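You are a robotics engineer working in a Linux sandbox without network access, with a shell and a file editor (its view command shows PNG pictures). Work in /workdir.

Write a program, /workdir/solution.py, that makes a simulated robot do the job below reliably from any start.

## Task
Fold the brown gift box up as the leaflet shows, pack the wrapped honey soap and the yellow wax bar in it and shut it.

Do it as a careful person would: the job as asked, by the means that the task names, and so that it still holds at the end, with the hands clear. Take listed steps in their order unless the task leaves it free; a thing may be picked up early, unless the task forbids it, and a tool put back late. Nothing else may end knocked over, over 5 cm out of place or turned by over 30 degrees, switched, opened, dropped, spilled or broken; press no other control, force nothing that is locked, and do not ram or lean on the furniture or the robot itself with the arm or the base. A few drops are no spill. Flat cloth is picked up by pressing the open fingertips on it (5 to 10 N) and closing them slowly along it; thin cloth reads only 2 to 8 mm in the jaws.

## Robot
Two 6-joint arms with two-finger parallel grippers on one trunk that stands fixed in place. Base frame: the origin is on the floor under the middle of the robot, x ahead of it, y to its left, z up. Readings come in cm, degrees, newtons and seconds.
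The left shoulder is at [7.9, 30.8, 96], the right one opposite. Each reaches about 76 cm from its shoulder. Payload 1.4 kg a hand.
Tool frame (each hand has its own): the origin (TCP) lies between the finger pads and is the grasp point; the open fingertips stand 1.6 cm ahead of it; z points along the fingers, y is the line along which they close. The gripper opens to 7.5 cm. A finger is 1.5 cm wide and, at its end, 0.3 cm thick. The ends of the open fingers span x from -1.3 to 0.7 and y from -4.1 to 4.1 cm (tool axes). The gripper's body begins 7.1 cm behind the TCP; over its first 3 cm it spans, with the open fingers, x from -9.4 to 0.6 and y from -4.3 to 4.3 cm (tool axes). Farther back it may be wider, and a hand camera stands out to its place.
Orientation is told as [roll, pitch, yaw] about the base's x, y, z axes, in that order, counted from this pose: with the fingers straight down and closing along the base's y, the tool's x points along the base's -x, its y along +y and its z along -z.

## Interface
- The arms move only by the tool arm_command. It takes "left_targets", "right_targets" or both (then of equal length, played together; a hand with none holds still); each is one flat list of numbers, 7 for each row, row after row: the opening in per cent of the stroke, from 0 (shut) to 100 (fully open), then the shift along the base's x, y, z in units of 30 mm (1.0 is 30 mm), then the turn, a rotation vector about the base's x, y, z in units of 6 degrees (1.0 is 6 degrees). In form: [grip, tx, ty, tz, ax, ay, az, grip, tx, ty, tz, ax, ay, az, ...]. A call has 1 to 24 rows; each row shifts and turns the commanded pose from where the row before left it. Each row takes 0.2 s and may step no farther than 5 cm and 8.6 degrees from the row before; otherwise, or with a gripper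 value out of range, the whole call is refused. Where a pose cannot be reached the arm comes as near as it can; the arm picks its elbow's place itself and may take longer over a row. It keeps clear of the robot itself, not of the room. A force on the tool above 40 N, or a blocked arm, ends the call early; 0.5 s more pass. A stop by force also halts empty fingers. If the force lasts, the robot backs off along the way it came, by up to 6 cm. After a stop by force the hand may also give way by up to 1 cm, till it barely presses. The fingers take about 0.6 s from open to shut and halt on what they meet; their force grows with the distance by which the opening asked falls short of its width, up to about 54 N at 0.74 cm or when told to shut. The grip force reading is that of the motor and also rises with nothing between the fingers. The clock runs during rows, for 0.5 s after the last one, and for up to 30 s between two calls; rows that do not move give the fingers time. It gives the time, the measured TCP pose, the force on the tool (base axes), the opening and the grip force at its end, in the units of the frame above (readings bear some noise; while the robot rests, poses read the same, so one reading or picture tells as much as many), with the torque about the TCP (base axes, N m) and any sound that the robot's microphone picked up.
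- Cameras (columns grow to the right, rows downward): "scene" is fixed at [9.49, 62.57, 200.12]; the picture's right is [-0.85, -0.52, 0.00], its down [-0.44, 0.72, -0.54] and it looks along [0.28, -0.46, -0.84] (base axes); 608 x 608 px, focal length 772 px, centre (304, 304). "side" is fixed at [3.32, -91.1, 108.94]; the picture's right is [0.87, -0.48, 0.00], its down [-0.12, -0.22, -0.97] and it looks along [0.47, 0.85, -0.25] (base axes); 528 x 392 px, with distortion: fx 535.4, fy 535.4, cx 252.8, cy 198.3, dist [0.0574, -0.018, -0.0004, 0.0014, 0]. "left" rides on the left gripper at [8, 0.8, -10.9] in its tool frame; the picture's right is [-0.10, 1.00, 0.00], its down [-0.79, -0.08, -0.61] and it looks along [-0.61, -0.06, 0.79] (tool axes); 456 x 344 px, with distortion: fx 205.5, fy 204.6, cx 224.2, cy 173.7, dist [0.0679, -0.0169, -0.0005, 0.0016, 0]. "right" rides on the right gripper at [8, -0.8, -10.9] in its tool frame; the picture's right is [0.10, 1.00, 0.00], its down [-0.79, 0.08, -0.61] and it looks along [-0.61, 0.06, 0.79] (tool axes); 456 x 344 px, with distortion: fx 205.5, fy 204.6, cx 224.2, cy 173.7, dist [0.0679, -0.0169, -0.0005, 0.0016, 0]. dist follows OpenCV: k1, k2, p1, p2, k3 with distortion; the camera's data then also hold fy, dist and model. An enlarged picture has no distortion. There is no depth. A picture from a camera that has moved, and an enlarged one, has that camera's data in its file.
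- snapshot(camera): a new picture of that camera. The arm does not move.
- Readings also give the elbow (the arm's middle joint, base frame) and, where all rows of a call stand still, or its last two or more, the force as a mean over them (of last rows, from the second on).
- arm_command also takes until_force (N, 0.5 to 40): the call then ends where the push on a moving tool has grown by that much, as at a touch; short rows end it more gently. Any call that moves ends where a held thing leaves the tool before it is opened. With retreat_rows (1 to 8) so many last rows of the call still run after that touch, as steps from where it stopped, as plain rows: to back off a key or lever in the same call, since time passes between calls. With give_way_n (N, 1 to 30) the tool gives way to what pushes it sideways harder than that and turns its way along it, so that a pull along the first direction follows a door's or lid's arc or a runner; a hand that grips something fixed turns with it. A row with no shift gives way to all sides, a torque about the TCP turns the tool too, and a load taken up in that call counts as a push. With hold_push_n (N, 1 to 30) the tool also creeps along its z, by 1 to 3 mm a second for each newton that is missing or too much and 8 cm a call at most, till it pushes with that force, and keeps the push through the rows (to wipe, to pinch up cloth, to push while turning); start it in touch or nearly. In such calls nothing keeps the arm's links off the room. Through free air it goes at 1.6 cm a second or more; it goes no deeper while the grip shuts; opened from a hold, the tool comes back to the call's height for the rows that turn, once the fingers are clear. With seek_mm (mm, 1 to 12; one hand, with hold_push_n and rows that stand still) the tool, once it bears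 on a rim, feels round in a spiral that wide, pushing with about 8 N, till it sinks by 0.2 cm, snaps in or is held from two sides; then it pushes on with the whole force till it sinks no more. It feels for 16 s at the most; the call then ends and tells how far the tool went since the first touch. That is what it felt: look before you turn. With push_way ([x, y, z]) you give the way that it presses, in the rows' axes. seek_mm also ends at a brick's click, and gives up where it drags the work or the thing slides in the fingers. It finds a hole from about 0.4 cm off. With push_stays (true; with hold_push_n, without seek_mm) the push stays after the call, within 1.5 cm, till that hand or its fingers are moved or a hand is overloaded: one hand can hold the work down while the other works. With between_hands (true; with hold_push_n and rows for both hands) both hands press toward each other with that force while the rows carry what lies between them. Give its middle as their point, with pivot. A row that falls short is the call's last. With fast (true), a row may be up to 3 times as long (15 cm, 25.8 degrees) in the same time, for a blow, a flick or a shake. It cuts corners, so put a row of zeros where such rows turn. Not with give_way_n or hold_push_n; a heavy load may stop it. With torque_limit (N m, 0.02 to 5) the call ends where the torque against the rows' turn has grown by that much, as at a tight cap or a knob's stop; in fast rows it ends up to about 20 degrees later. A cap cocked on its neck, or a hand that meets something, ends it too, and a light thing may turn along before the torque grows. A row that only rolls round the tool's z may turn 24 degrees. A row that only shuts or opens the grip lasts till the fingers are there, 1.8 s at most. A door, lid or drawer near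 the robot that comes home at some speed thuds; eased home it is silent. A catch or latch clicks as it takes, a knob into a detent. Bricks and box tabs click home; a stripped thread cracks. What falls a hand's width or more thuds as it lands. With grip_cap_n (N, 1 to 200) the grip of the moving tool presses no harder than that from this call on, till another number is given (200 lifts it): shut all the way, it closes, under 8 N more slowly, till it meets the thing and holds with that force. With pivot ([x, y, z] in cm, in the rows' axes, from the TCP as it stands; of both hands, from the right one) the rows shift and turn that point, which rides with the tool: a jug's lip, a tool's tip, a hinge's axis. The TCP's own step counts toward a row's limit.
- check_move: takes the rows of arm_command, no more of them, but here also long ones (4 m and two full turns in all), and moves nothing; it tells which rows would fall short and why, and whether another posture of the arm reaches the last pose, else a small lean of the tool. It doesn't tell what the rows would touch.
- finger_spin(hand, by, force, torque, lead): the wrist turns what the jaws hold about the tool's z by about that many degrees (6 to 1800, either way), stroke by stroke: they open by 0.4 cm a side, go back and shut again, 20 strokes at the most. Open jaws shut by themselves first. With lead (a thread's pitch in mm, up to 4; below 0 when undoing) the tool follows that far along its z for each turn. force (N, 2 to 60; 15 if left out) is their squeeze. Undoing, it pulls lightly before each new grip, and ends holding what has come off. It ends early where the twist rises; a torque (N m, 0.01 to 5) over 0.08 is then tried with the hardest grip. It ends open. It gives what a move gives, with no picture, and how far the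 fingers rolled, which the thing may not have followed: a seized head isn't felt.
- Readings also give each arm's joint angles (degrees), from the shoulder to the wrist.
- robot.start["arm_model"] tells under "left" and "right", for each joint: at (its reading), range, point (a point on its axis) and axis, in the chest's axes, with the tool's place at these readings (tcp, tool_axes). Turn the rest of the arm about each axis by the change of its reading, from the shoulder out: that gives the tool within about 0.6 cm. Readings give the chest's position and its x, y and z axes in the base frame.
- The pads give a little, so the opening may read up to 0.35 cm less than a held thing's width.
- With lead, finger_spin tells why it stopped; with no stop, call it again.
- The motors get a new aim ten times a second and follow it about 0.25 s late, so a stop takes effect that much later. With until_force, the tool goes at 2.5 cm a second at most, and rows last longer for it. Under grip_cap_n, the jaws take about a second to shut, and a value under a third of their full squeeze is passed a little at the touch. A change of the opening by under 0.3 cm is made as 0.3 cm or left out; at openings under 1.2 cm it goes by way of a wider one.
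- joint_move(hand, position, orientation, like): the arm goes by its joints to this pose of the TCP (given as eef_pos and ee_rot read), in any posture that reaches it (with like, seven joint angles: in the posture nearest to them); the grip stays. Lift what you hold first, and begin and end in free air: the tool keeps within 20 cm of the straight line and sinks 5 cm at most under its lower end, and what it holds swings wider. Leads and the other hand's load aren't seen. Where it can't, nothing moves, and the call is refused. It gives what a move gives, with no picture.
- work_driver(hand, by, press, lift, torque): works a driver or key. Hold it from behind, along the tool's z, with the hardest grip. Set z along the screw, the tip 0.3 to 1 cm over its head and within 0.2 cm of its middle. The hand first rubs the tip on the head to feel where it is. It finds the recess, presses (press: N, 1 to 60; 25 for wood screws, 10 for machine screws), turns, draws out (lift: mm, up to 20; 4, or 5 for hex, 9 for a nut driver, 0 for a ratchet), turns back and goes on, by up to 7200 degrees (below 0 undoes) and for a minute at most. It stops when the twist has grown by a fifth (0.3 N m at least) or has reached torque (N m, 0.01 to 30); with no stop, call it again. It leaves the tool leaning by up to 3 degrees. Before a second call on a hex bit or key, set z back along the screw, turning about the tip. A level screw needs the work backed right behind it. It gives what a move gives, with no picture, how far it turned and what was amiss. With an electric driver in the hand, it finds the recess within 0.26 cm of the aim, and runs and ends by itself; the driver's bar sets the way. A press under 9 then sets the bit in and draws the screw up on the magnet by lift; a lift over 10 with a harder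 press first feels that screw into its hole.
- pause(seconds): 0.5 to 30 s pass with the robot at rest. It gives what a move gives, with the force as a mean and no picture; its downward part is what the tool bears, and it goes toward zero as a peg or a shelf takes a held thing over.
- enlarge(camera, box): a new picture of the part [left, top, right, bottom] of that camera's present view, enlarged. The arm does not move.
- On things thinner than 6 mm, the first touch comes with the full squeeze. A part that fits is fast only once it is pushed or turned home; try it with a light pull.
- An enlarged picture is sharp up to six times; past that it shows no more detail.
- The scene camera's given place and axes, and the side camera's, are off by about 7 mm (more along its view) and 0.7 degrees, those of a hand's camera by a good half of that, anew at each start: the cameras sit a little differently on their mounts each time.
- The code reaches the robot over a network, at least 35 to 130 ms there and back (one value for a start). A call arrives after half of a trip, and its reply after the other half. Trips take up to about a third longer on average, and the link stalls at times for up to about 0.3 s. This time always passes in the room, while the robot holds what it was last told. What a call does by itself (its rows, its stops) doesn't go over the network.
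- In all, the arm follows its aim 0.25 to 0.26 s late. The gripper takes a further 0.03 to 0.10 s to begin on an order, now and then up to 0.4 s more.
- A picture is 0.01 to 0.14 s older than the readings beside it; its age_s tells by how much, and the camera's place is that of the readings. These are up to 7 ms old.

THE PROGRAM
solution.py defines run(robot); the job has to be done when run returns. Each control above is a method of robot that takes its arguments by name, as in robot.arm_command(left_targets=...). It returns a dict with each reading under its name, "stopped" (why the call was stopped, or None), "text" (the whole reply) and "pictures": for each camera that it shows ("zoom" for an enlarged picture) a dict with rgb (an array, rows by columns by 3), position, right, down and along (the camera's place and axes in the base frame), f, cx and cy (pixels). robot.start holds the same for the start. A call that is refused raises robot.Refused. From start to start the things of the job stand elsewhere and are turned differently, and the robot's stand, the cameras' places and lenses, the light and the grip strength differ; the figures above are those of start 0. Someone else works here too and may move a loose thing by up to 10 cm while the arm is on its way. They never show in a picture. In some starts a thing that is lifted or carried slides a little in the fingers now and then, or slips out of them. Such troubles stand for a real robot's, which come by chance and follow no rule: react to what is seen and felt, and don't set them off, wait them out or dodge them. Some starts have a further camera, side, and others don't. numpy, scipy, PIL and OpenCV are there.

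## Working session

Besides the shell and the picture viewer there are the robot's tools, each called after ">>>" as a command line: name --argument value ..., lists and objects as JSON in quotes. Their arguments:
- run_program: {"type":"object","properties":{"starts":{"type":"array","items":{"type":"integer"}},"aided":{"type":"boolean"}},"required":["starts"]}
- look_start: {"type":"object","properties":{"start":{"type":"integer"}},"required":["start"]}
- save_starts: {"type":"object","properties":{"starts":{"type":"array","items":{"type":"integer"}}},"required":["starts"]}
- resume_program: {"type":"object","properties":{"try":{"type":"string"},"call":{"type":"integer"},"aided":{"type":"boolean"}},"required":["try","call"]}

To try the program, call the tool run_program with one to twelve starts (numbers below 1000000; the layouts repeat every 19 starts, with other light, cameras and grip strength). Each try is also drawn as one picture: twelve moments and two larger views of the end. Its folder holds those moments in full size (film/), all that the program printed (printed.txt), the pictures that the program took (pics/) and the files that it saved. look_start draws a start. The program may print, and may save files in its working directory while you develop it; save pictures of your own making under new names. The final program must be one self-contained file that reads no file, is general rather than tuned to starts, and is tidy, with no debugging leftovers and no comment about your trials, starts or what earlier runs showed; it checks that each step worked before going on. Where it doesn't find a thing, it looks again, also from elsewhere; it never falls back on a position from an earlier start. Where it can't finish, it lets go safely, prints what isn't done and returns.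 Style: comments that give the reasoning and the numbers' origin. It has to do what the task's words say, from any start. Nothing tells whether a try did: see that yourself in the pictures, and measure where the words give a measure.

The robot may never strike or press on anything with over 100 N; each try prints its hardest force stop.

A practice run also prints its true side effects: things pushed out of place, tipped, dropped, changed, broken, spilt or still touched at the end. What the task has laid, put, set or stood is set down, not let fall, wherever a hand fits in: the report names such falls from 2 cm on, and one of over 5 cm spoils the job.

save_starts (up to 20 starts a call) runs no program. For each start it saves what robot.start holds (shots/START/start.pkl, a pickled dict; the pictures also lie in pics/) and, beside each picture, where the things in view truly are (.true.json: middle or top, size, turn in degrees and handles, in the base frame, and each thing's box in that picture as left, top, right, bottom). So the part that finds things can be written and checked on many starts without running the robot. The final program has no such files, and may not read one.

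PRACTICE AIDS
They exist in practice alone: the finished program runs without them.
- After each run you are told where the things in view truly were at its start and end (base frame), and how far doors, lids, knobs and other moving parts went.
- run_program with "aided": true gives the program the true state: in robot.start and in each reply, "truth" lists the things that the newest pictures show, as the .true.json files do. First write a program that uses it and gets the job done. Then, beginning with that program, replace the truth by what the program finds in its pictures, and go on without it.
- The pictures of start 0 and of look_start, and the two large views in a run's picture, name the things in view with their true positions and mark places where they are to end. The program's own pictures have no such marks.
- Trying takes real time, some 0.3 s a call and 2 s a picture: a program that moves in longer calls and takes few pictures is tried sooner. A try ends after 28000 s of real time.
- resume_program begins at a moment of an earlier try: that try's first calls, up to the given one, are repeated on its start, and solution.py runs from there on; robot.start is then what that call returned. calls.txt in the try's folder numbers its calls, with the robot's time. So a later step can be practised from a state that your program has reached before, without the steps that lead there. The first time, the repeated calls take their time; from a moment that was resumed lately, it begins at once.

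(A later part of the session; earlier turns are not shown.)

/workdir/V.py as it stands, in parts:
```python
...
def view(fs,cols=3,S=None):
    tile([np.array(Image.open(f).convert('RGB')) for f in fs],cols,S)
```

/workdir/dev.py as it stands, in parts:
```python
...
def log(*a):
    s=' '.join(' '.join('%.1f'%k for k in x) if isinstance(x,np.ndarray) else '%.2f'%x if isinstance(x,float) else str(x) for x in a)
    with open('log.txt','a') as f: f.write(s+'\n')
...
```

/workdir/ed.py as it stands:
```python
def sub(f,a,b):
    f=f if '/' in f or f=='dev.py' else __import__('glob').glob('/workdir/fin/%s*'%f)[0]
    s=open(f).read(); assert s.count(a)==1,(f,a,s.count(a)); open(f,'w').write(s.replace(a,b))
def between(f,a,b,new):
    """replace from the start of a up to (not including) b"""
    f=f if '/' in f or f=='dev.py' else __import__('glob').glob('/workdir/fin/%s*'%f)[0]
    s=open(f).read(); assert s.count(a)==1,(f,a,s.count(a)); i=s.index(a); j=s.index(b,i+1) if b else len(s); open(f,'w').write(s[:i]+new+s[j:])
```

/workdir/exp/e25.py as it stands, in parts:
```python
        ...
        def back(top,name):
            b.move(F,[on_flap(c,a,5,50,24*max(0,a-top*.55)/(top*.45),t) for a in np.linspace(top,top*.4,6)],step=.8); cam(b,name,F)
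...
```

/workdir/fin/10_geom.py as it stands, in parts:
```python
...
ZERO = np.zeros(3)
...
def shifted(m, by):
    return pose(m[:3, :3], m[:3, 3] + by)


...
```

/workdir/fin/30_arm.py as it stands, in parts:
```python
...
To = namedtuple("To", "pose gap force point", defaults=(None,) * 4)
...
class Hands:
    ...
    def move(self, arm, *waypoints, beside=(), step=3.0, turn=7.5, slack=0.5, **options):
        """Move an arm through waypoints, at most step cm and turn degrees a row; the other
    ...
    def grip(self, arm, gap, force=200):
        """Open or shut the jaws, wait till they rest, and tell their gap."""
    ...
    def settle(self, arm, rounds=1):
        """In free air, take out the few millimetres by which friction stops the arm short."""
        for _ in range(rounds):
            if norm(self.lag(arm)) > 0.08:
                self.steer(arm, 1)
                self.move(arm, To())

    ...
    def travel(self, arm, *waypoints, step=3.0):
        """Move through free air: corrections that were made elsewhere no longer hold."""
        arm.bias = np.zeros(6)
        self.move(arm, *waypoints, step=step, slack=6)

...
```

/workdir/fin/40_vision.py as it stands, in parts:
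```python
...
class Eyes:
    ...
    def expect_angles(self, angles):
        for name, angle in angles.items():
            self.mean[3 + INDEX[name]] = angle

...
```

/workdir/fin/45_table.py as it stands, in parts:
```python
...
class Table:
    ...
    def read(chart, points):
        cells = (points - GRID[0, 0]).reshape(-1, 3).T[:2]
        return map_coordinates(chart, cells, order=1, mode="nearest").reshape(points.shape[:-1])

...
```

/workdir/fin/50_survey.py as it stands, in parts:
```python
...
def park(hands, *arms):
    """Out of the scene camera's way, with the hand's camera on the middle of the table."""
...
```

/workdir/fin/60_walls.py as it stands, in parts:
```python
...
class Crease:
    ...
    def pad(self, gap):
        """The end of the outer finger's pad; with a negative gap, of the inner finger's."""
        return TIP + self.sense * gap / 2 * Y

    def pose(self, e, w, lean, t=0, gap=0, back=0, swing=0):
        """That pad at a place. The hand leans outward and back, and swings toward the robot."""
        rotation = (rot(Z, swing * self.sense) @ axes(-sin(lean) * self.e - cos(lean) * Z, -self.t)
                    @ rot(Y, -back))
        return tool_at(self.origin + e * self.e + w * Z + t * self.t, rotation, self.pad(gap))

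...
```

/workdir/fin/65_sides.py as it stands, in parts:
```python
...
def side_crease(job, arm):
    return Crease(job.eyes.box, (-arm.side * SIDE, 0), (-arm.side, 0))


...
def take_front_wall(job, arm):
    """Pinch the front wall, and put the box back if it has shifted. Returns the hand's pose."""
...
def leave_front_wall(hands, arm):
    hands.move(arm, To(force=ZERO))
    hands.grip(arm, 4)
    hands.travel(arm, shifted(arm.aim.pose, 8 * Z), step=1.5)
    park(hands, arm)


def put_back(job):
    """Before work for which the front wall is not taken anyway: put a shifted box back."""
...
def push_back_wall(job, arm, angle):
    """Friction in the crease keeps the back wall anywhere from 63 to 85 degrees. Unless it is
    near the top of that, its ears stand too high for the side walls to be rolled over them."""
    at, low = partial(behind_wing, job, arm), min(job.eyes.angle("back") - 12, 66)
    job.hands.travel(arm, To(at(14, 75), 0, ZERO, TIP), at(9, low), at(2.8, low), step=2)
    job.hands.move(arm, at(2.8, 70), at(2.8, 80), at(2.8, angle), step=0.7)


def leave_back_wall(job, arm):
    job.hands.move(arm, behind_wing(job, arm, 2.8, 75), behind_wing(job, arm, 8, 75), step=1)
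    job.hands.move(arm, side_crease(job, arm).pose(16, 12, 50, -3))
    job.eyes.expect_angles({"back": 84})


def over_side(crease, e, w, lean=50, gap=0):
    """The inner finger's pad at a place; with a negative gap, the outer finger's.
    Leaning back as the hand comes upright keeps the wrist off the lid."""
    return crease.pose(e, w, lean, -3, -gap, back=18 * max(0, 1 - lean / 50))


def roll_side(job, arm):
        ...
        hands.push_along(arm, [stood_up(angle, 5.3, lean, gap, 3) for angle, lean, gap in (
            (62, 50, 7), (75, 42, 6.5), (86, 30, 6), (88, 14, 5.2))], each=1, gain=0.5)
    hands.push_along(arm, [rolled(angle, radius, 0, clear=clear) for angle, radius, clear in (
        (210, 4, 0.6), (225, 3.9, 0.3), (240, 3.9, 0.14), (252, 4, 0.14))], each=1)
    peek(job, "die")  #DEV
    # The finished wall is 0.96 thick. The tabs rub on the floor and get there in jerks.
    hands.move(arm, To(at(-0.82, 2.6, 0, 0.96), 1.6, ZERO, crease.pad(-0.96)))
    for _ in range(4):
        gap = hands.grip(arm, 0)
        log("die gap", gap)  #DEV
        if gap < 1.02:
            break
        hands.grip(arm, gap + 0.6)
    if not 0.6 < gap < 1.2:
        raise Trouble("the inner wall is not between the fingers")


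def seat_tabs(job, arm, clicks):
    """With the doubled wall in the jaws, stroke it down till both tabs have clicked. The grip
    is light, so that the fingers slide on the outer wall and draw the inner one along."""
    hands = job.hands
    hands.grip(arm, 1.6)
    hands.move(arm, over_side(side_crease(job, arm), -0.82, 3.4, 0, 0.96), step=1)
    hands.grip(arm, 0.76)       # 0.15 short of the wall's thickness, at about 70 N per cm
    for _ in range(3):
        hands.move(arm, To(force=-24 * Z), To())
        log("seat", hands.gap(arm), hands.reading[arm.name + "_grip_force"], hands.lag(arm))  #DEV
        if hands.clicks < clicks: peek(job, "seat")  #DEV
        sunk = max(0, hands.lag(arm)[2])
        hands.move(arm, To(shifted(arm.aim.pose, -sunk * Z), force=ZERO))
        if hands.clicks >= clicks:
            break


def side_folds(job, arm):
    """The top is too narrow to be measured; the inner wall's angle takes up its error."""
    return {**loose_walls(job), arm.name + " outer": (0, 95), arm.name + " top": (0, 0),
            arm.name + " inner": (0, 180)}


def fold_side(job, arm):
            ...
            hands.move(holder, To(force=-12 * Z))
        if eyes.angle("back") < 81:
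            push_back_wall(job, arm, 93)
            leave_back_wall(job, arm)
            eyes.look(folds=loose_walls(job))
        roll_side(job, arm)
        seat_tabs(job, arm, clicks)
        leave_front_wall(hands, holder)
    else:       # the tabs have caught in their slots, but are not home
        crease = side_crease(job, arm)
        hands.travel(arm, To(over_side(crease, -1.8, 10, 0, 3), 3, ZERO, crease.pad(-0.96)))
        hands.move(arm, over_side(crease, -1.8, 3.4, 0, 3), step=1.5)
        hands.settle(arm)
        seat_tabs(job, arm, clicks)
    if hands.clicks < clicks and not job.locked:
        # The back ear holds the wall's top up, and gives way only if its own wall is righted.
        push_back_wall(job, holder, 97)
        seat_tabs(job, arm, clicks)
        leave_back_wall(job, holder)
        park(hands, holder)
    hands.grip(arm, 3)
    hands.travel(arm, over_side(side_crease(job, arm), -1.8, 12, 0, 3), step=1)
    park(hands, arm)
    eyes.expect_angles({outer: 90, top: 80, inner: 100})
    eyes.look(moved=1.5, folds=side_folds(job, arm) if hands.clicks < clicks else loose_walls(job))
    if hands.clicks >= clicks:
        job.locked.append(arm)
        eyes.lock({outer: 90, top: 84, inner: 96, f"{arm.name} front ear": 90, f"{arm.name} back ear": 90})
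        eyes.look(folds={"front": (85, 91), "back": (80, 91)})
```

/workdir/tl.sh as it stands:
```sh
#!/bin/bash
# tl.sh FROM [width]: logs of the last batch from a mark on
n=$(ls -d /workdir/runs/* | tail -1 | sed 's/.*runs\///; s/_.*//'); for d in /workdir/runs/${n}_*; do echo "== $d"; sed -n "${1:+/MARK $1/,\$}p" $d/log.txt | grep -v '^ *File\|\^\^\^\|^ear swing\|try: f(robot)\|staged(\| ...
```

>>> resume_program --try "085_start214" --call 476 --aided true

```text
start 214: the program ran to its end; ended at 888 s after 83 calls; force stops 0; side effects: gate box left side is still touched; gate box left inner is still touched; gate box flap is still touched; picture: runs/086_start214/film.png
truly, at the start (base frame, cm): brown gift box middle [55.5, 0.4, 74.1], turned 64.0 degrees; wrapped honey soap middle [54.9, 22.2, 75.0], turned 21.0 degrees; brown gift box inside top [55.1, 0.5, 74.3], turned 64.0 degrees; yellow wax bar middle [42.7, -31.6, 74.8], turned 129.0 degrees; brown gift box right lid wing middle [44.8, 17.2, 74.1], turned to 0.0 degrees (shut 90.0, open 0.0); brown gift box left inner wall middle [47.0, -17.1, 74.1], turned to 0.0 degrees (shut 90.0, open 0.0)
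truly, at the end (base frame, cm): brown gift box middle [37.7, 0.9, 74.2], turned -88.0 degrees; wrapped honey soap middle [38.8, 38.8, 75.0], turned 0.0 degrees; brown gift box inside top [38.1, 0.9, 74.3], turned -88.0 degrees; yellow wax bar middle [39.7, -38.4, 74.8], turned -179.0 degrees; brown gift box left front ear middle [34.3, 9.8, 77.2], turned to 89.5 degrees (shut 90.0, open 0.0); brown gift box left inner wall middle [37.4, 9.5, 77.5], turned to 98.3 degrees (shut 90.0, open 0.0); brown gift box left outer wall middle [37.4, 10.2, 77.3], turned to 89.7 degrees (shut 90.0, open 0.0); brown gift box left wall top middle [37.4, 9.9, 80.5], turned to 82.1 degrees (shut 90.0, open 0.0); brown gift box left back ear middle [40.4, 10.0, 77.2], turned to 89.5 degrees (shut 90.0, open 0.0); brown gift box front wall middle [32.3, 0.7, 77.3], turned to 89.4 degrees (shut 90.0, open 0.0); brown gift box left lid wing middle [43.0, 11.6, 85.7], turned to 0.0 degrees (shut 90.0, open 0.0); brown gift box back wall middle [43.1, 1.1, 77.3], turned to 89.1 degrees (shut 90.0, open 0.0); brown gift box lid middle [43.4, 1.1, 85.7], turned to -1.2 degrees (shut 90.0, open 0.0); brown gift box right inner wall middle [38.0, -7.8, 77.5], turned to 96.8 degrees (shut 90.0, open 0.0); brown gift box right front ear middle [35.0, -8.3, 77.2], turned to 89.5 degrees (shut 90.0, open 0.0); brown gift box right wall top middle [38.0, -8.2, 80.5], turned to 82.5 degrees (shut 90.0, open 0.0)
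truly, parts that move: brown gift box right lid wing turns from 90 (shut) to 0 (open) degrees: 0 at the start, 0 to 4.3 on the way, 1.1 at the end; brown gift box left inner wall turns from 90 (shut) to 0 (open) degrees: 0 at the start, 0 to 110.8 on the way, 98.3 at the end; brown gift box tuck flap turns from 90 (shut) to 0 (open) degrees: -0 at the start, -0 to 42.9 on the way, 18.4 at the end; brown gift box right back ear turns from 90 (shut) to 0 (open) degrees: 0 at the start, -22.5 to 141.1 on the way, 89.5 at the end; brown gift box lid turns from 90 (shut) to 0 (open) degrees: -0 at the start, -1.2 to 12.2 on the way, -1.2 at the end; brown gift box right inner wall turns from 90 (shut) to 0 (open) degrees: 0 at the start, -0.2 to 100 on the way, 96.8 at the end; brown gift box back wall turns from 90 (shut) to 0 (open) degrees: -0 at the start, -0 to 144.5 on the way, 89.1 at the end; brown gift box right wall top turns from 90 (shut) to 0 (open) degrees: 0 at the start, -0.3 to 99 on the way, 82.5 at the end
```

```bash
cd /workdir; ./tl.sh "" 170
```

```text
== /workdir/runs/086_start214
recount left -0.0 0.0 0.1
recount right -0.0 0.1 -0.0
fit86 c415 lrs q0.96/627 box 38.3 0.7 -89
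(0.00,9)>0.93/8 (0.00,9)>0.93/7 (0.00,9)>0.93/7 (0.00,8)>0.93/7 (0.00,8)>0.93/7
(0.00,200)>0.85/57 (0.00,200)>0.85/57 (0.00,10)>0.92/12 (0.00,10)>0.92/12 (0.00,10)>0.92/11
(0.00,200)>0.85/57 (0.00,200)>0.85/57 (0.00,7)>0.93/10 (0.00,7)>0.93/10
(0.76,200)>0.89/34 (0.76,200)>0.89/34 (0.76,200)>0.89/34
(0.85,200)>0.93/10 (0.85,200)>0.93/9 (0.85,200)>0.93/9
(0.95,200)>0.94/5 (0.95,200)>0.94/5 (0.95,200)>0.94/5
(0.60,9)>0.89/48 (0.60,9)>0.92/13 (0.60,9)>0.92/12
(0.00,6)>0.94/5 (0.00,6)>0.94/6 (0.00,6)>0.94/5
(0.00,9)>0.89/34 (0.00,9)>0.89/35 (0.00,9)>0.89/35 (0.00,8)>0.89/35 (0.00,8)>0.89/34
(0.00,200)>0.85/57 (0.00,200)>0.85/57 (0.00,10)>0.92/15 (0.00,10)>0.93/12 (0.00,10)>0.93/12
  >> 470 heard: click, click
(0.00,200)>0.85/57 (0.00,200)>0.85/57 (0.00,7)>0.93/9 (0.00,7)>0.93/10
(0.76,200)>0.92/17 (0.76,200)>0.92/17 (0.76,200)>0.92/17
(0.85,200)>0.89/29 (0.85,200)>0.89/29 (0.85,200)>0.89/28
(0.95,200)>0.90/25 (0.95,200)>0.90/27 (0.95,200)>0.99/2
(0.60,9)>0.94/8 (0.60,9)>0.94/8 (0.60,9)>0.94/8
(0.00,6)>0.94/4 (0.00,6)>0.94/4 (0.00,6)>0.94/4
END calls 493 cpu 1
```

```bash
cd /workdir; cat > /tmp/e5.py <<'EOF'
from ed import *
sub('65','''    hands.grip(arm, 0.76)       # 0.15 short of the wall's thickness, at about 70 N per cm
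''','''    hands.grip(arm, 0)
    hands.grip(arm, 0, 8)       # eased off from a hard grip; closing lightly often overshoots
''')
sub('65','To(force=-24 * Z), To())','To(force=-21 * Z), To())')
sub('65','hands.travel(arm, shifted(arm.aim.pose, 8 * Z), step=1.5)\n    park(hands, arm)\n\n\ndef put_back','hands.travel(arm, arm.aim.pose @ pose(position=-9 * Z), step=1.5)\n    park(hands, arm)\n\n\ndef put_back')
between('65','        seat_tabs(job, arm, clicks)\n        leave_front_wall','    eyes.expect_angles({outer: 90, top: 80','''    else:       # the tabs have caught in their slots, but are not home
        take_front_wall(job, holder)
        crease = side_crease(job, arm)
        hands.travel(arm, To(over_side(crease, -1.8, 10, 0, 3), 3, ZERO, crease.pad(-0.96)))
        hands.move(arm, over_side(crease, -1.8, 3.4, 0, 3), step=1.5)
        hands.settle(arm)
    seat_tabs(job, arm, clicks)
    if hands.clicks < clicks and not job.locked:
        # The back ear holds the wall's top up, and gives way only if its own wall is righted.
        leave_front_wall(hands, holder)
        push_back_wall(job, holder, 97)
        seat_tabs(job, arm, clicks)
        leave_back_wall(job, holder)
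        leave_side(job, arm)
        park(hands, holder)
    else:
        leave_side(job, arm)
        leave_front_wall(hands, holder)
''')
sub('65','''def side_folds(job, arm):''','''def leave_side(job, arm):
    """High enough to clear the inner wall, should that spring back."""
    job.hands.grip(arm, 3)
    job.hands.travel(arm, over_side(side_crease(job, arm), -1.8, 12, 0, 3), step=1)
    park(job.hands, arm)


def side_folds(job, arm):''')
EOF
python3 /tmp/e5.py; sed -n '/MARK tray/,/MARK packed/p' runs/085_start214/log.txt | grep -v '^  lag' | cut -c1-105 | awk '!(/^bar/ && $5<"q0.50")' | head -48
```

```text
MARK tray call 520 t 862.00 cpu 45
STEP pack the soap and the wax bar 0
bar93 c523 soap l q0.83 at 40.1 39.1 1.0 0 (err 1.3 0.3 0.0 0)
fit94 c535 lrs q0.91/456 box 38.3 1.4 -88 (err 0.7 -0.1 0) lid=4[-1]
fit95 c550 lrs q0.97/598 box 38.3 1.3 -88 (err 0.7 -0.2 0) lid=5[-1]
bar97 c552 soap slr q0.87 at 38.5 4.1 1.3 -1 (err 0.7 -0.2 0.0 -2)
fit98 c555 lrs q0.96/626 box 38.3 1.3 -88 (err 0.7 -0.2 0)
STEP pack the soap and the wax bar 1
bar100 c558 wax  r q0.99 at 40.2 -38.9 0.8 0 (err 0.5 -0.5 0.0 -1)
fit101 c570 lrs q0.92/432 box 38.3 1.3 -88 (err 0.7 -0.2 0)
fit102 c585 lrs q0.97/630 box 38.3 1.3 -88 (err 0.7 -0.2 0) lid=5[-1]
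bar104 c587 soap r q0.81 at 38.8 5.5 1.3 -4 (err 1.0 1.2 0.0 -5)
bar106 c587 wax  srl q0.95 at 38.9 -2.2 1.1 1 (err 0.6 -0.4 0.0 -2)
fit107 c590 lrs q0.96/622 box 38.3 1.3 -88 (err 0.7 -0.2 0)
STEP pack the soap and the wax bar 2
fit108 c612 lrs q0.96/604 box 37.8 2.6 -91 (err 0.7 -0.2 0) lid=6[-1]
bar110 c614 wax  s q0.92 at 38.5 -1.5 1.1 25 (err 0.8 -0.5 0.0 25)
bar112 c614 soap slr q0.78 at 38.1 4.1 1.3 2 (err 0.8 -0.2 0.0 -2)
bar114 c614 soap sl q0.60 at 40.2 3.2 1.3 61 (err 2.9 -1.1 0.0 57)
bar115 c614 soap slr q0.70 at 38.0 5.3 1.3 1 (err 0.7 1.0 0.0 -3)
bar116 c614 soap slr q0.71 at 38.1 2.9 1.3 1 (err 0.8 -1.4 0.0 -3)
fit117 c617 lrs q0.96/650 box 37.8 2.7 -91 (err 0.7 -0.1 -0)
STEP pack the soap and the wax bar 3
fit118 c630 lrs q0.95/398 box 37.9 0.1 -89 (err 0.7 -0.2 -0) back=84[89] lid=9[-1]
fit119 c637 lrs q0.96/648 box 37.9 0.1 -89 (err 0.7 -0.2 -0)
  >> 642 stopped in row 4 (right hand): the force on the tool passed its limit at 40 N (the readings are 
MISHAP 642 the move was stopped: stopped in row 4 (right hand): the force on the tool passed its limit at
PEEK mishap 645 39.9 2.0 -86.0 0.0 front=90 back=90 Rfrea=90 Rbaea=90 Rou=90 Rto=95 Rin=85 Lbaea=90 Lou=9
recount left 0.1 -0.0 0.0
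recount right 0.6 0.1 0.0
fit120 c655 lrs q0.96/647 box 40.6 1.9 -86 (err 0.7 -0.1 -0) Rto=84[95] Rin=96[85]
fit121 c661 lrs q0.96/613 box 40.6 1.8 -86 (err 0.7 -0.2 0) lid=5[0] Rto=84[95]
bar123 c663 soap sl q0.80 at 40.8 3.0 1.3 10 (err 0.8 -0.2 0.0 -0)
bar127 c667 wax  s q0.98 at 41.4 -1.4 1.1 6 (err 0.6 0.1 -0.1 -0)
STEP pack the soap and the wax bar 4
fit128 c682 lrs q0.96/395 box 37.8 0.2 -90 (err 0.8 -0.1 0 tilt 1) back=84[90] lid=8[0] Rto=84[95] Rin=96
fit129 c689 lrs q0.97/647 box 37.7 0.1 -90 (err 0.7 -0.2 0) Rto=84[94] Rin=96[86]
bar134 c702 wax  s q0.88 at 41.8 -0.6 1.1 9 (err 0.5 0.7 0.0 -2)
bar138 c717 wax  s q0.76 at 42.1 -0.8 1.1 6 (err 0.6 0.0 0.0 -5)
bar139 c717 wax  s q0.57 at 42.8 -0.5 0.8 5 (err 1.3 0.3 -0.2 -6)
fit140 c741 lrs q0.95/568 box 38.1 1.0 -83 (err 0.7 -0.3 -1) Rto=84[94] Rin=96[86]
bar142 c743 soap r q0.76 at 39.4 4.9 1.3 1 (err 1.0 1.2 0.0 -7)
bar144 c743 soap rl q0.76 at 39.5 5.0 1.3 15 (err 1.1 1.3 0.0 7)
bar148 c743 wax  srl q0.85 at 38.0 -3.3 1.1 2 (err 0.6 0.2 0.0 -4)
fit149 c746 lrs q0.98/639 box 38.1 1.1 -82 (err 0.7 -0.2 -0) Rto=84[94] Rin=96[86]
STEP pack the soap and the wax bar 5
fit150 c759 lrs q0.97/395 box 37.9 0.2 -89 (err 0.8 -0.1 -0 tilt 1) back=83[89] lid=9[-1] Rto=84[94] Rin=
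fit151 c766 lrs q0.97/645 box 37.8 0.2 -89 (err 0.7 -0.1 -0) Rto=84[94] Rin=96[86]
```

```bash
cd /workdir; sed -n '/MARK tray/,/MISHAP 569/p' runs/085_start100/log.txt | grep '^bar' | cut -c1-90 | awk '$5>"q0.50"' | head -12;  python3 - <<'EOF'
from V import *
import re
fs=[]
for s in (100,214):
    L=open(f'runs/085_start{s}/log.txt').read().split('MARK tray')[1]
    seen=set()
    for k,c,cams,q in re.findall(r'bar(\d+) c(\d+) wax  (\w+) q([\d.]+)',L):
        if c not in seen and len(seen)<6: seen.add(c); fs.append(f'runs/085_start{s}/bar{int(k):03d}.jpg')
view(fs,3)
EOF
```

```text
bar105 c487 soap l q0.85 at 40.1 39.1 1.0 1 (err 1.4 0.1 0.0 0)
bar109 c516 soap lr q0.91 at 38.8 2.7 1.3 -1 (err 1.2 -0.3 0.0 -1)
bar114 c525 wax  s q0.62 at 40.1 -39.1 0.8 5 (err 0.4 -0.8 0.0 6)
bar116 c527 wax  sr q0.57 at 40.2 -39.6 0.8 15 (err 0.5 -1.3 0.0 16)
bar121 c531 wax  rsr q0.69 at 40.1 -38.6 0.8 -1 (err 0.4 -0.3 0.0 -0)
bar125 c539 wax  s q0.62 at 40.1 -39.1 0.8 5 (err 0.4 -0.8 0.0 6)
bar127 c541 wax  sr q0.57 at 40.2 -39.6 0.8 15 (err 0.5 -1.3 0.0 16)
bar132 c545 wax  rsr q0.70 at 40.1 -38.6 0.8 -1 (err 0.4 -0.3 0.0 -0)
bar136 c553 wax  s q0.68 at 40.1 -39.2 0.8 5 (err 0.4 -0.9 0.0 6)
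bar143 c563 wax  sr q0.57 at 40.2 -39.5 0.8 15 (err 0.5 -1.2 0.0 16)
bar148 c567 wax  rsr q0.70 at 40.1 -38.6 0.8 -1 (err 0.4 -0.3 0.0 -0)
```

View /workdir/pics/sheet.png

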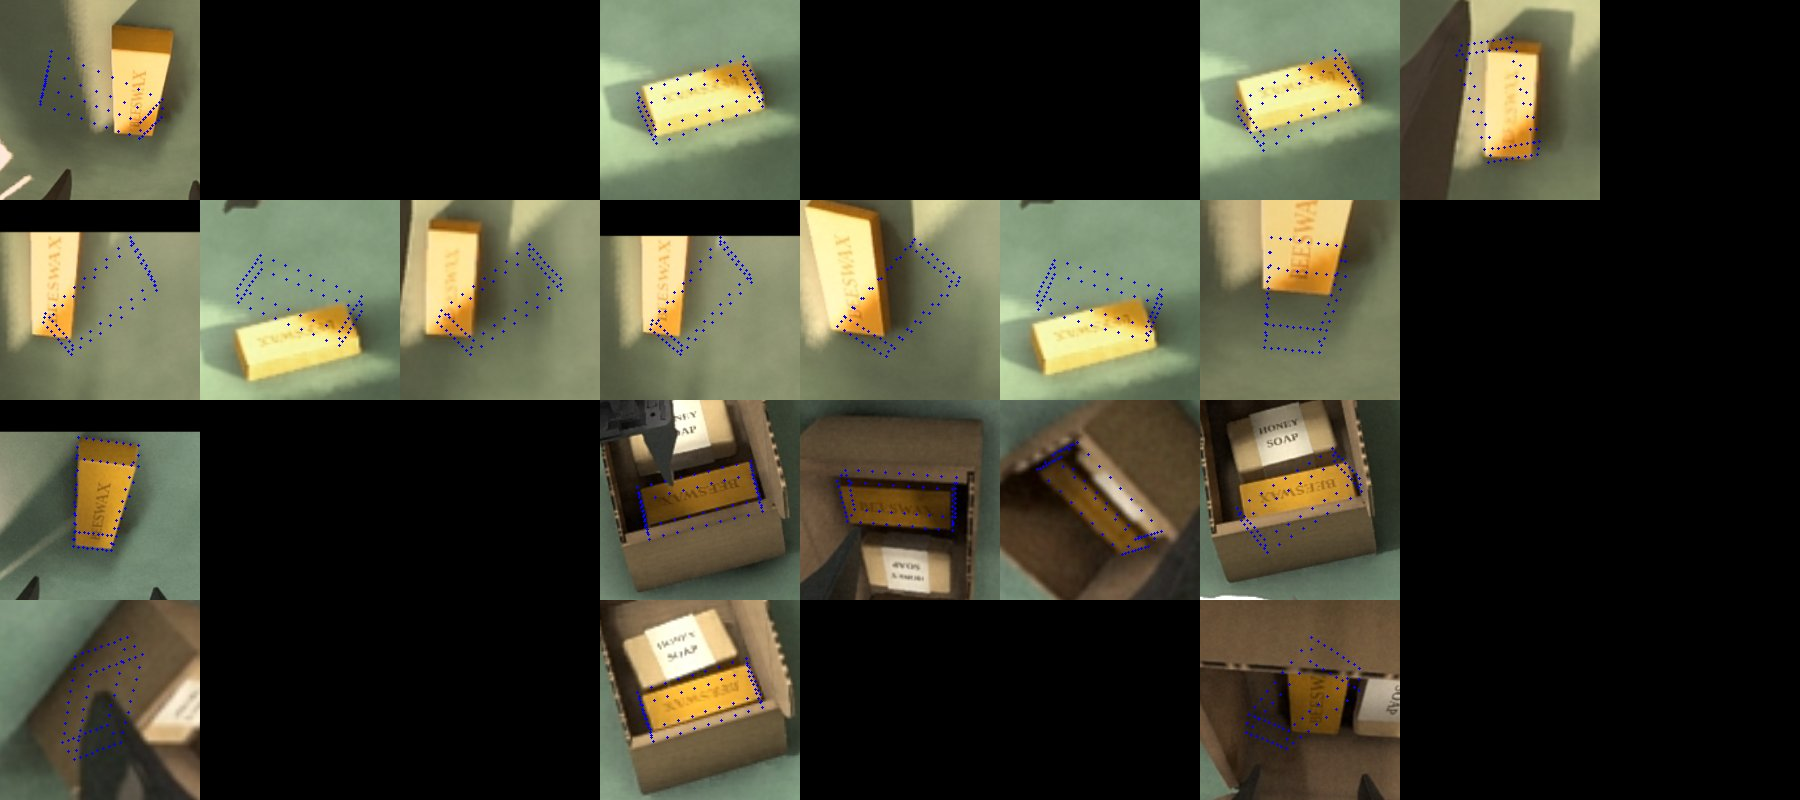

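```bash
cd /workdir && ls && wc -l fin/* && cat mk.sh && cat fin/45_table.py
```

```text
G.py
L.py
V.py
__pycache__
a1.py
a10.py
a11.py
a12.py
a2.py
a3.py
a4.py
a5.py
a6.py
a7.py
a8.py
a9.py
b1.py
b2.py
b3.py
b4.py
b5.py
b6.py
b7.py
dev.py
ed.py
exp
fin
gm.py
lg.sh
mk.sh
old
outl.py
pics
rect.py
runs
sheet.py
shots
solution.py
src
st.sh
start0
study.pkl
tl.sh
top.py
   119 fin/10_geom.py
   120 fin/20_card.py
   313 fin/30_arm.py
   392 fin/40_vision.py
   187 fin/45_table.py
    62 fin/50_survey.py
   310 fin/55_arrange.py
   204 fin/60_walls.py
   285 fin/65_sides.py
    74 fin/70_pack.py
   179 fin/75_lid.py
   124 fin/90_run.py
  2369 total
#!/bin/bash
# dev build: mk.sh [stop mark] [experiment file]
cd /workdir; cat fin/*.py dev.py $2 > solution.py; echo "DEV.stop='$1'; run=guarded(run)" >> solution.py; python3 -m py_compile solution.py
# ======================================================================================
# The table and the two bars.
# ======================================================================================

GRID_X, GRID_Y = np.arange(6, 90), np.arange(-66, 67)
GRID = block(GRID_X, GRID_Y, (TABLE,)).reshape(len(GRID_X), len(GRID_Y), 3)


def ramp(values, at, width):
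    return np.clip((values - at) / width, -1, 1)


def disc(radius):
    span = np.arange(-8, 9)
    return (np.hypot(span[:, None], span) <= radius).astype(np.float32)


def cloth_like(picture):
    """Sunlight makes the cloth a little warmer; the lawn beside the table is greener."""
    return ramp((0.11, 0.2), np.abs(picture.tint - (0.03, 0.04)), 0.02).min(axis=2)


def wax_like(picture):
    """Against the cloth, log G/B is 0.1 for card, 0.2 for the soap, 0.5 to 1 for the wax."""
    yellow = picture.tint[..., 1] - picture.tint[..., 0]
    return ramp(yellow, 0.33, 0.08)


def soap_like(picture):
    """Anything redder than sunlit cloth, but for the wax; the card looks like this too."""
    return np.minimum(ramp(picture.tint[..., 0], 0.135, 0.05), -wax_like(picture))


def band_like(picture):
    """The soap's white paper band: redder than cloth, less yellow than card, not dark."""
    return np.minimum.reduce([soap_like(picture), ramp(picture.light, 4.3, 0.2),
                              ramp(picture.tint[..., 0] - picture.tint[..., 1], -0.05, 0.04)])


def from_above(pictures, colour, height=0, frames=None):
    """What the pictures show at each cell of the grid, steep views counting most. Left out is
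    what the robot hides and, if its frames are given, what lies in line with the card."""
    points, total, weights = (GRID + height * Z).reshape(-1, 3), 0, 1e-4
    for picture in pictures:
        eye = picture.eye[:3, 3]
        seen = picture.sample(picture.clear, points) > 0.99
        if frames is not None:
            seen[seen] = np.isinf(first_hit(frames, eye, points[seen] - eye))
        weight = seen * unit(points - eye)[:, 2] ** 4
        total, weights = total + weight * picture.sample(colour(picture), points), weights + weight
    return (total / weights).reshape(GRID.shape[:2]).astype(np.float32)


def large_patches(cells):
    """The connected parts of a map that are wider and larger than a bar and its shadow."""
    solid = cv2.morphologyEx(cells.astype(np.uint8), cv2.MORPH_OPEN, np.ones((7, 7)))
    count, labels = cv2.connectedComponents(solid)
    return np.isin(labels, [i for i in range(1, count) if np.sum(labels == i) > 200])


def grown(cells, radius):
    return cv2.dilate(cells.astype(np.uint8), disc(radius).astype(np.uint8)) > 0


class Table:
    """How far each spot lies inside the table's edge, and how far from the leaflet."""

    def __init__(self, pictures, shape):
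        cloth = from_above(pictures, cloth_like)
        green = large_patches(cloth > 0.5)
        # The table stands square to the robot; each edge is where most rows of cloth end.
        near, right, left = (int(np.median(rows[rows.any(axis=1)].argmax(axis=1)))
                             for rows in (green.T, green, green[:, ::-1]))
        self.near_edge, top = GRID_X[near], np.zeros_like(green)
        top[near:, right:len(GRID_Y) - left] = True
        above = np.r_[shape[:2], 1000]
        card = np.isfinite(first_hit(panel_frames(shape), above, GRID.reshape(-1, 3) - above))
        # What stands on the table hides the cloth under it from all sides. It must stay as it
        # is, and the robot's own stand is in the way as well.
        covered = top & (cloth < -0.6) & ~grown(card.reshape(top.shape), 1)
        fixed = (grown(large_patches(covered), 2) & covered) | (norm(GRID[..., :2]) < 9)
        self.edge, self.free = (distance_transform_edt(cells) - distance_transform_edt(~cells)
                                for cells in (top, ~fixed))

    @staticmethod
    def read(chart, points):
        cells = (points - GRID[0, 0]).reshape(-1, 3).T[:2]
        return map_coordinates(chart, cells, order=1, mode="nearest").reshape(points.shape[:-1])

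    def inside(self, points):
        return self.read(self.edge, points)

    def room(self, points):
        return self.read(self.free, points)


class Bar:
    """A cuboid with its length along the x of its pose. Its looks are parts of it: a length
    and that part's colour."""

    ALONG = np.linspace(-1, 1, 9)
    EDGES = np.r_[block(ALONG, (-1, 1), (-1, 1)), block((-1, 1), ALONG[1:-1], (-1, 1)),
                  block((-1, 1), (-1, 1), (0,))]

    def __init__(self, name, size, looks, table):
        self.name, self.size, self.looks, self.table = name, np.array(size), looks, table
        self.pose = None

    def lying(self, x, y, yaw, on=0):
        return shifted(on_table(x, y, yaw), (on + self.size[2] / 2) * Z)

    def distance(self, points):
        """Of points from the bar's footprint."""
        return norm(np.maximum(np.abs(apply(inverse(self.pose), points)) - self.size / 2, 0)[..., :2])

    def probes(self, views, frames, guess, grow):
        """For each picture and look: points just inside and outside of the edges that it shows."""
        for picture, length, colour, image in views:
            half, eye = np.r_[length, self.size[1:]] / 2, picture.eye[:3, 3]
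            inner, outer = (self.EDGES * (half + by) for by in (-grow, grow))
            rays = apply(guess, outer) - eye
            card = first_hit(frames, eye, rays)
            keep = (card > 0.98) & (picture.sample(picture.clear, eye + rays) > 0.99)
            # The soap doesn't stand out from the leaflet, and only its band does from the card.
            if colour is not wax_like:
                keep &= self.table.room(eye + rays * (TABLE - eye[2]) / rays[:, 2:]) > 0
            if colour is soap_like:
                keep &= np.isinf(card)
            yield picture, image, inner[keep], outer[keep]

    def fit(self, pictures, frames, guess, ways=(0, 1, 5), turns=(0,)):
        """The pose near a guess at which the edges part the bar's colours from the rest, and
        how well (0 to 1). It moves in three of the six ways, in its own frame."""
        views = [(picture, length, colour, colour(picture) * picture.clear)
                 for picture in pictures for length, colour in self.looks]
        grid = np.zeros((125, 6))
        grid[:, ways] = block(*[np.arange(-2, 3)] * 3)
        grid[:, 3:] *= 12       # degrees that move the bar's end by about 1 cm
        for step, grow in ((0.8, 0.6), (0.5, 0.5), (0.25, 0.3), (0.1, 0.2)):
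            trials = np.array([guess @ nudged(pose(rot(Z, deg)), step * by) for deg in turns for by in grid])
            scores, hits, turns = 0, [], (0,)
            for picture, image, *points in self.probes(views, frames, guess, grow):
                inner, outer = (picture.sample(image, np.einsum("tij,nj->tni", trials[:, :3, :3], p)
                                               + trials[:, None, :3, 3]) for p in points)
                scores = scores + (inner - outer / 2).sum(axis=1)
                hits.append(np.stack([inner > 0, outer < 0], axis=2))
            best = np.argmax(scores)
            guess = trials[best]
        hits = np.concatenate(hits, axis=1)[best]
        # Two of three edges make the contour in a typical view; only those have the rest outside.
        return guess, min(hits[:, 0].mean(), 2 * hits[:, 1].mean()) if len(hits) > 25 else 0

    def find(self, pictures, shape, within=200):
        """Look for the bar lying within so many cm of where it was; tell whether it is there."""
        dev_find(self, pictures, shape, within)  #DEV
        frames, mark = panel_frames(shape), 0
        ring = disc(7.5) - disc(6)
        for _, colour in self.looks:
            chart = from_above(pictures, colour, self.size[2] / 2, frames if colour is soap_like else None)
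            mark = (mark + cv2.filter2D(chart, -1, disc(1.5) / disc(1.5).sum())
                    - 2 * cv2.filter2D(np.maximum(chart, 0), -1, ring / ring.sum()))
        mark[(self.table.edge < 4) | (self.table.free < 2) | (GRID[..., 0] > 80)] = -9
        if self.pose is not None:
            mark[norm(GRID - self.pose[:3, 3]) > within] = -9
        needed, found = 0.65, False
        for _ in range(5):
            spot = GRID[np.unravel_index(mark.argmax(), mark.shape)]
            mark[norm(GRID - spot) < 5] = -9
            # The three pictures that show the spot largest.
            corners = spot + block((-3, 3), (-3, 3), (1,))
            near = sorted((p for p in pictures if p.sample(p.clear, corners).sum() > 2),
                          key=lambda p: norm(p.eye[:3, 3] - spot) / p.f)[:3]
            if near and needed < 0.8:
                in_box = np.isfinite(first_hit(frames[:1], spot + Z, -Z[None]))[0]
                fitted, quality = self.fit(near, frames, self.lying(*spot[:2], 0, in_box * CARD),
                                           turns=(0, 45, 90, 135))
                dev_bar(self, near, fitted, quality)  #DEV
                if quality > needed:
                    self.pose, needed, found = fitted, quality, True
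        return found


def both_bars(table):
    return [Bar("soap", (7.8, 5.1, 2.1), ((7.8, soap_like), (3.7, band_like)), table),
            Bar("wax bar", (8.6, 3.6, 1.7), ((8.6, wax_like),), table)]
```

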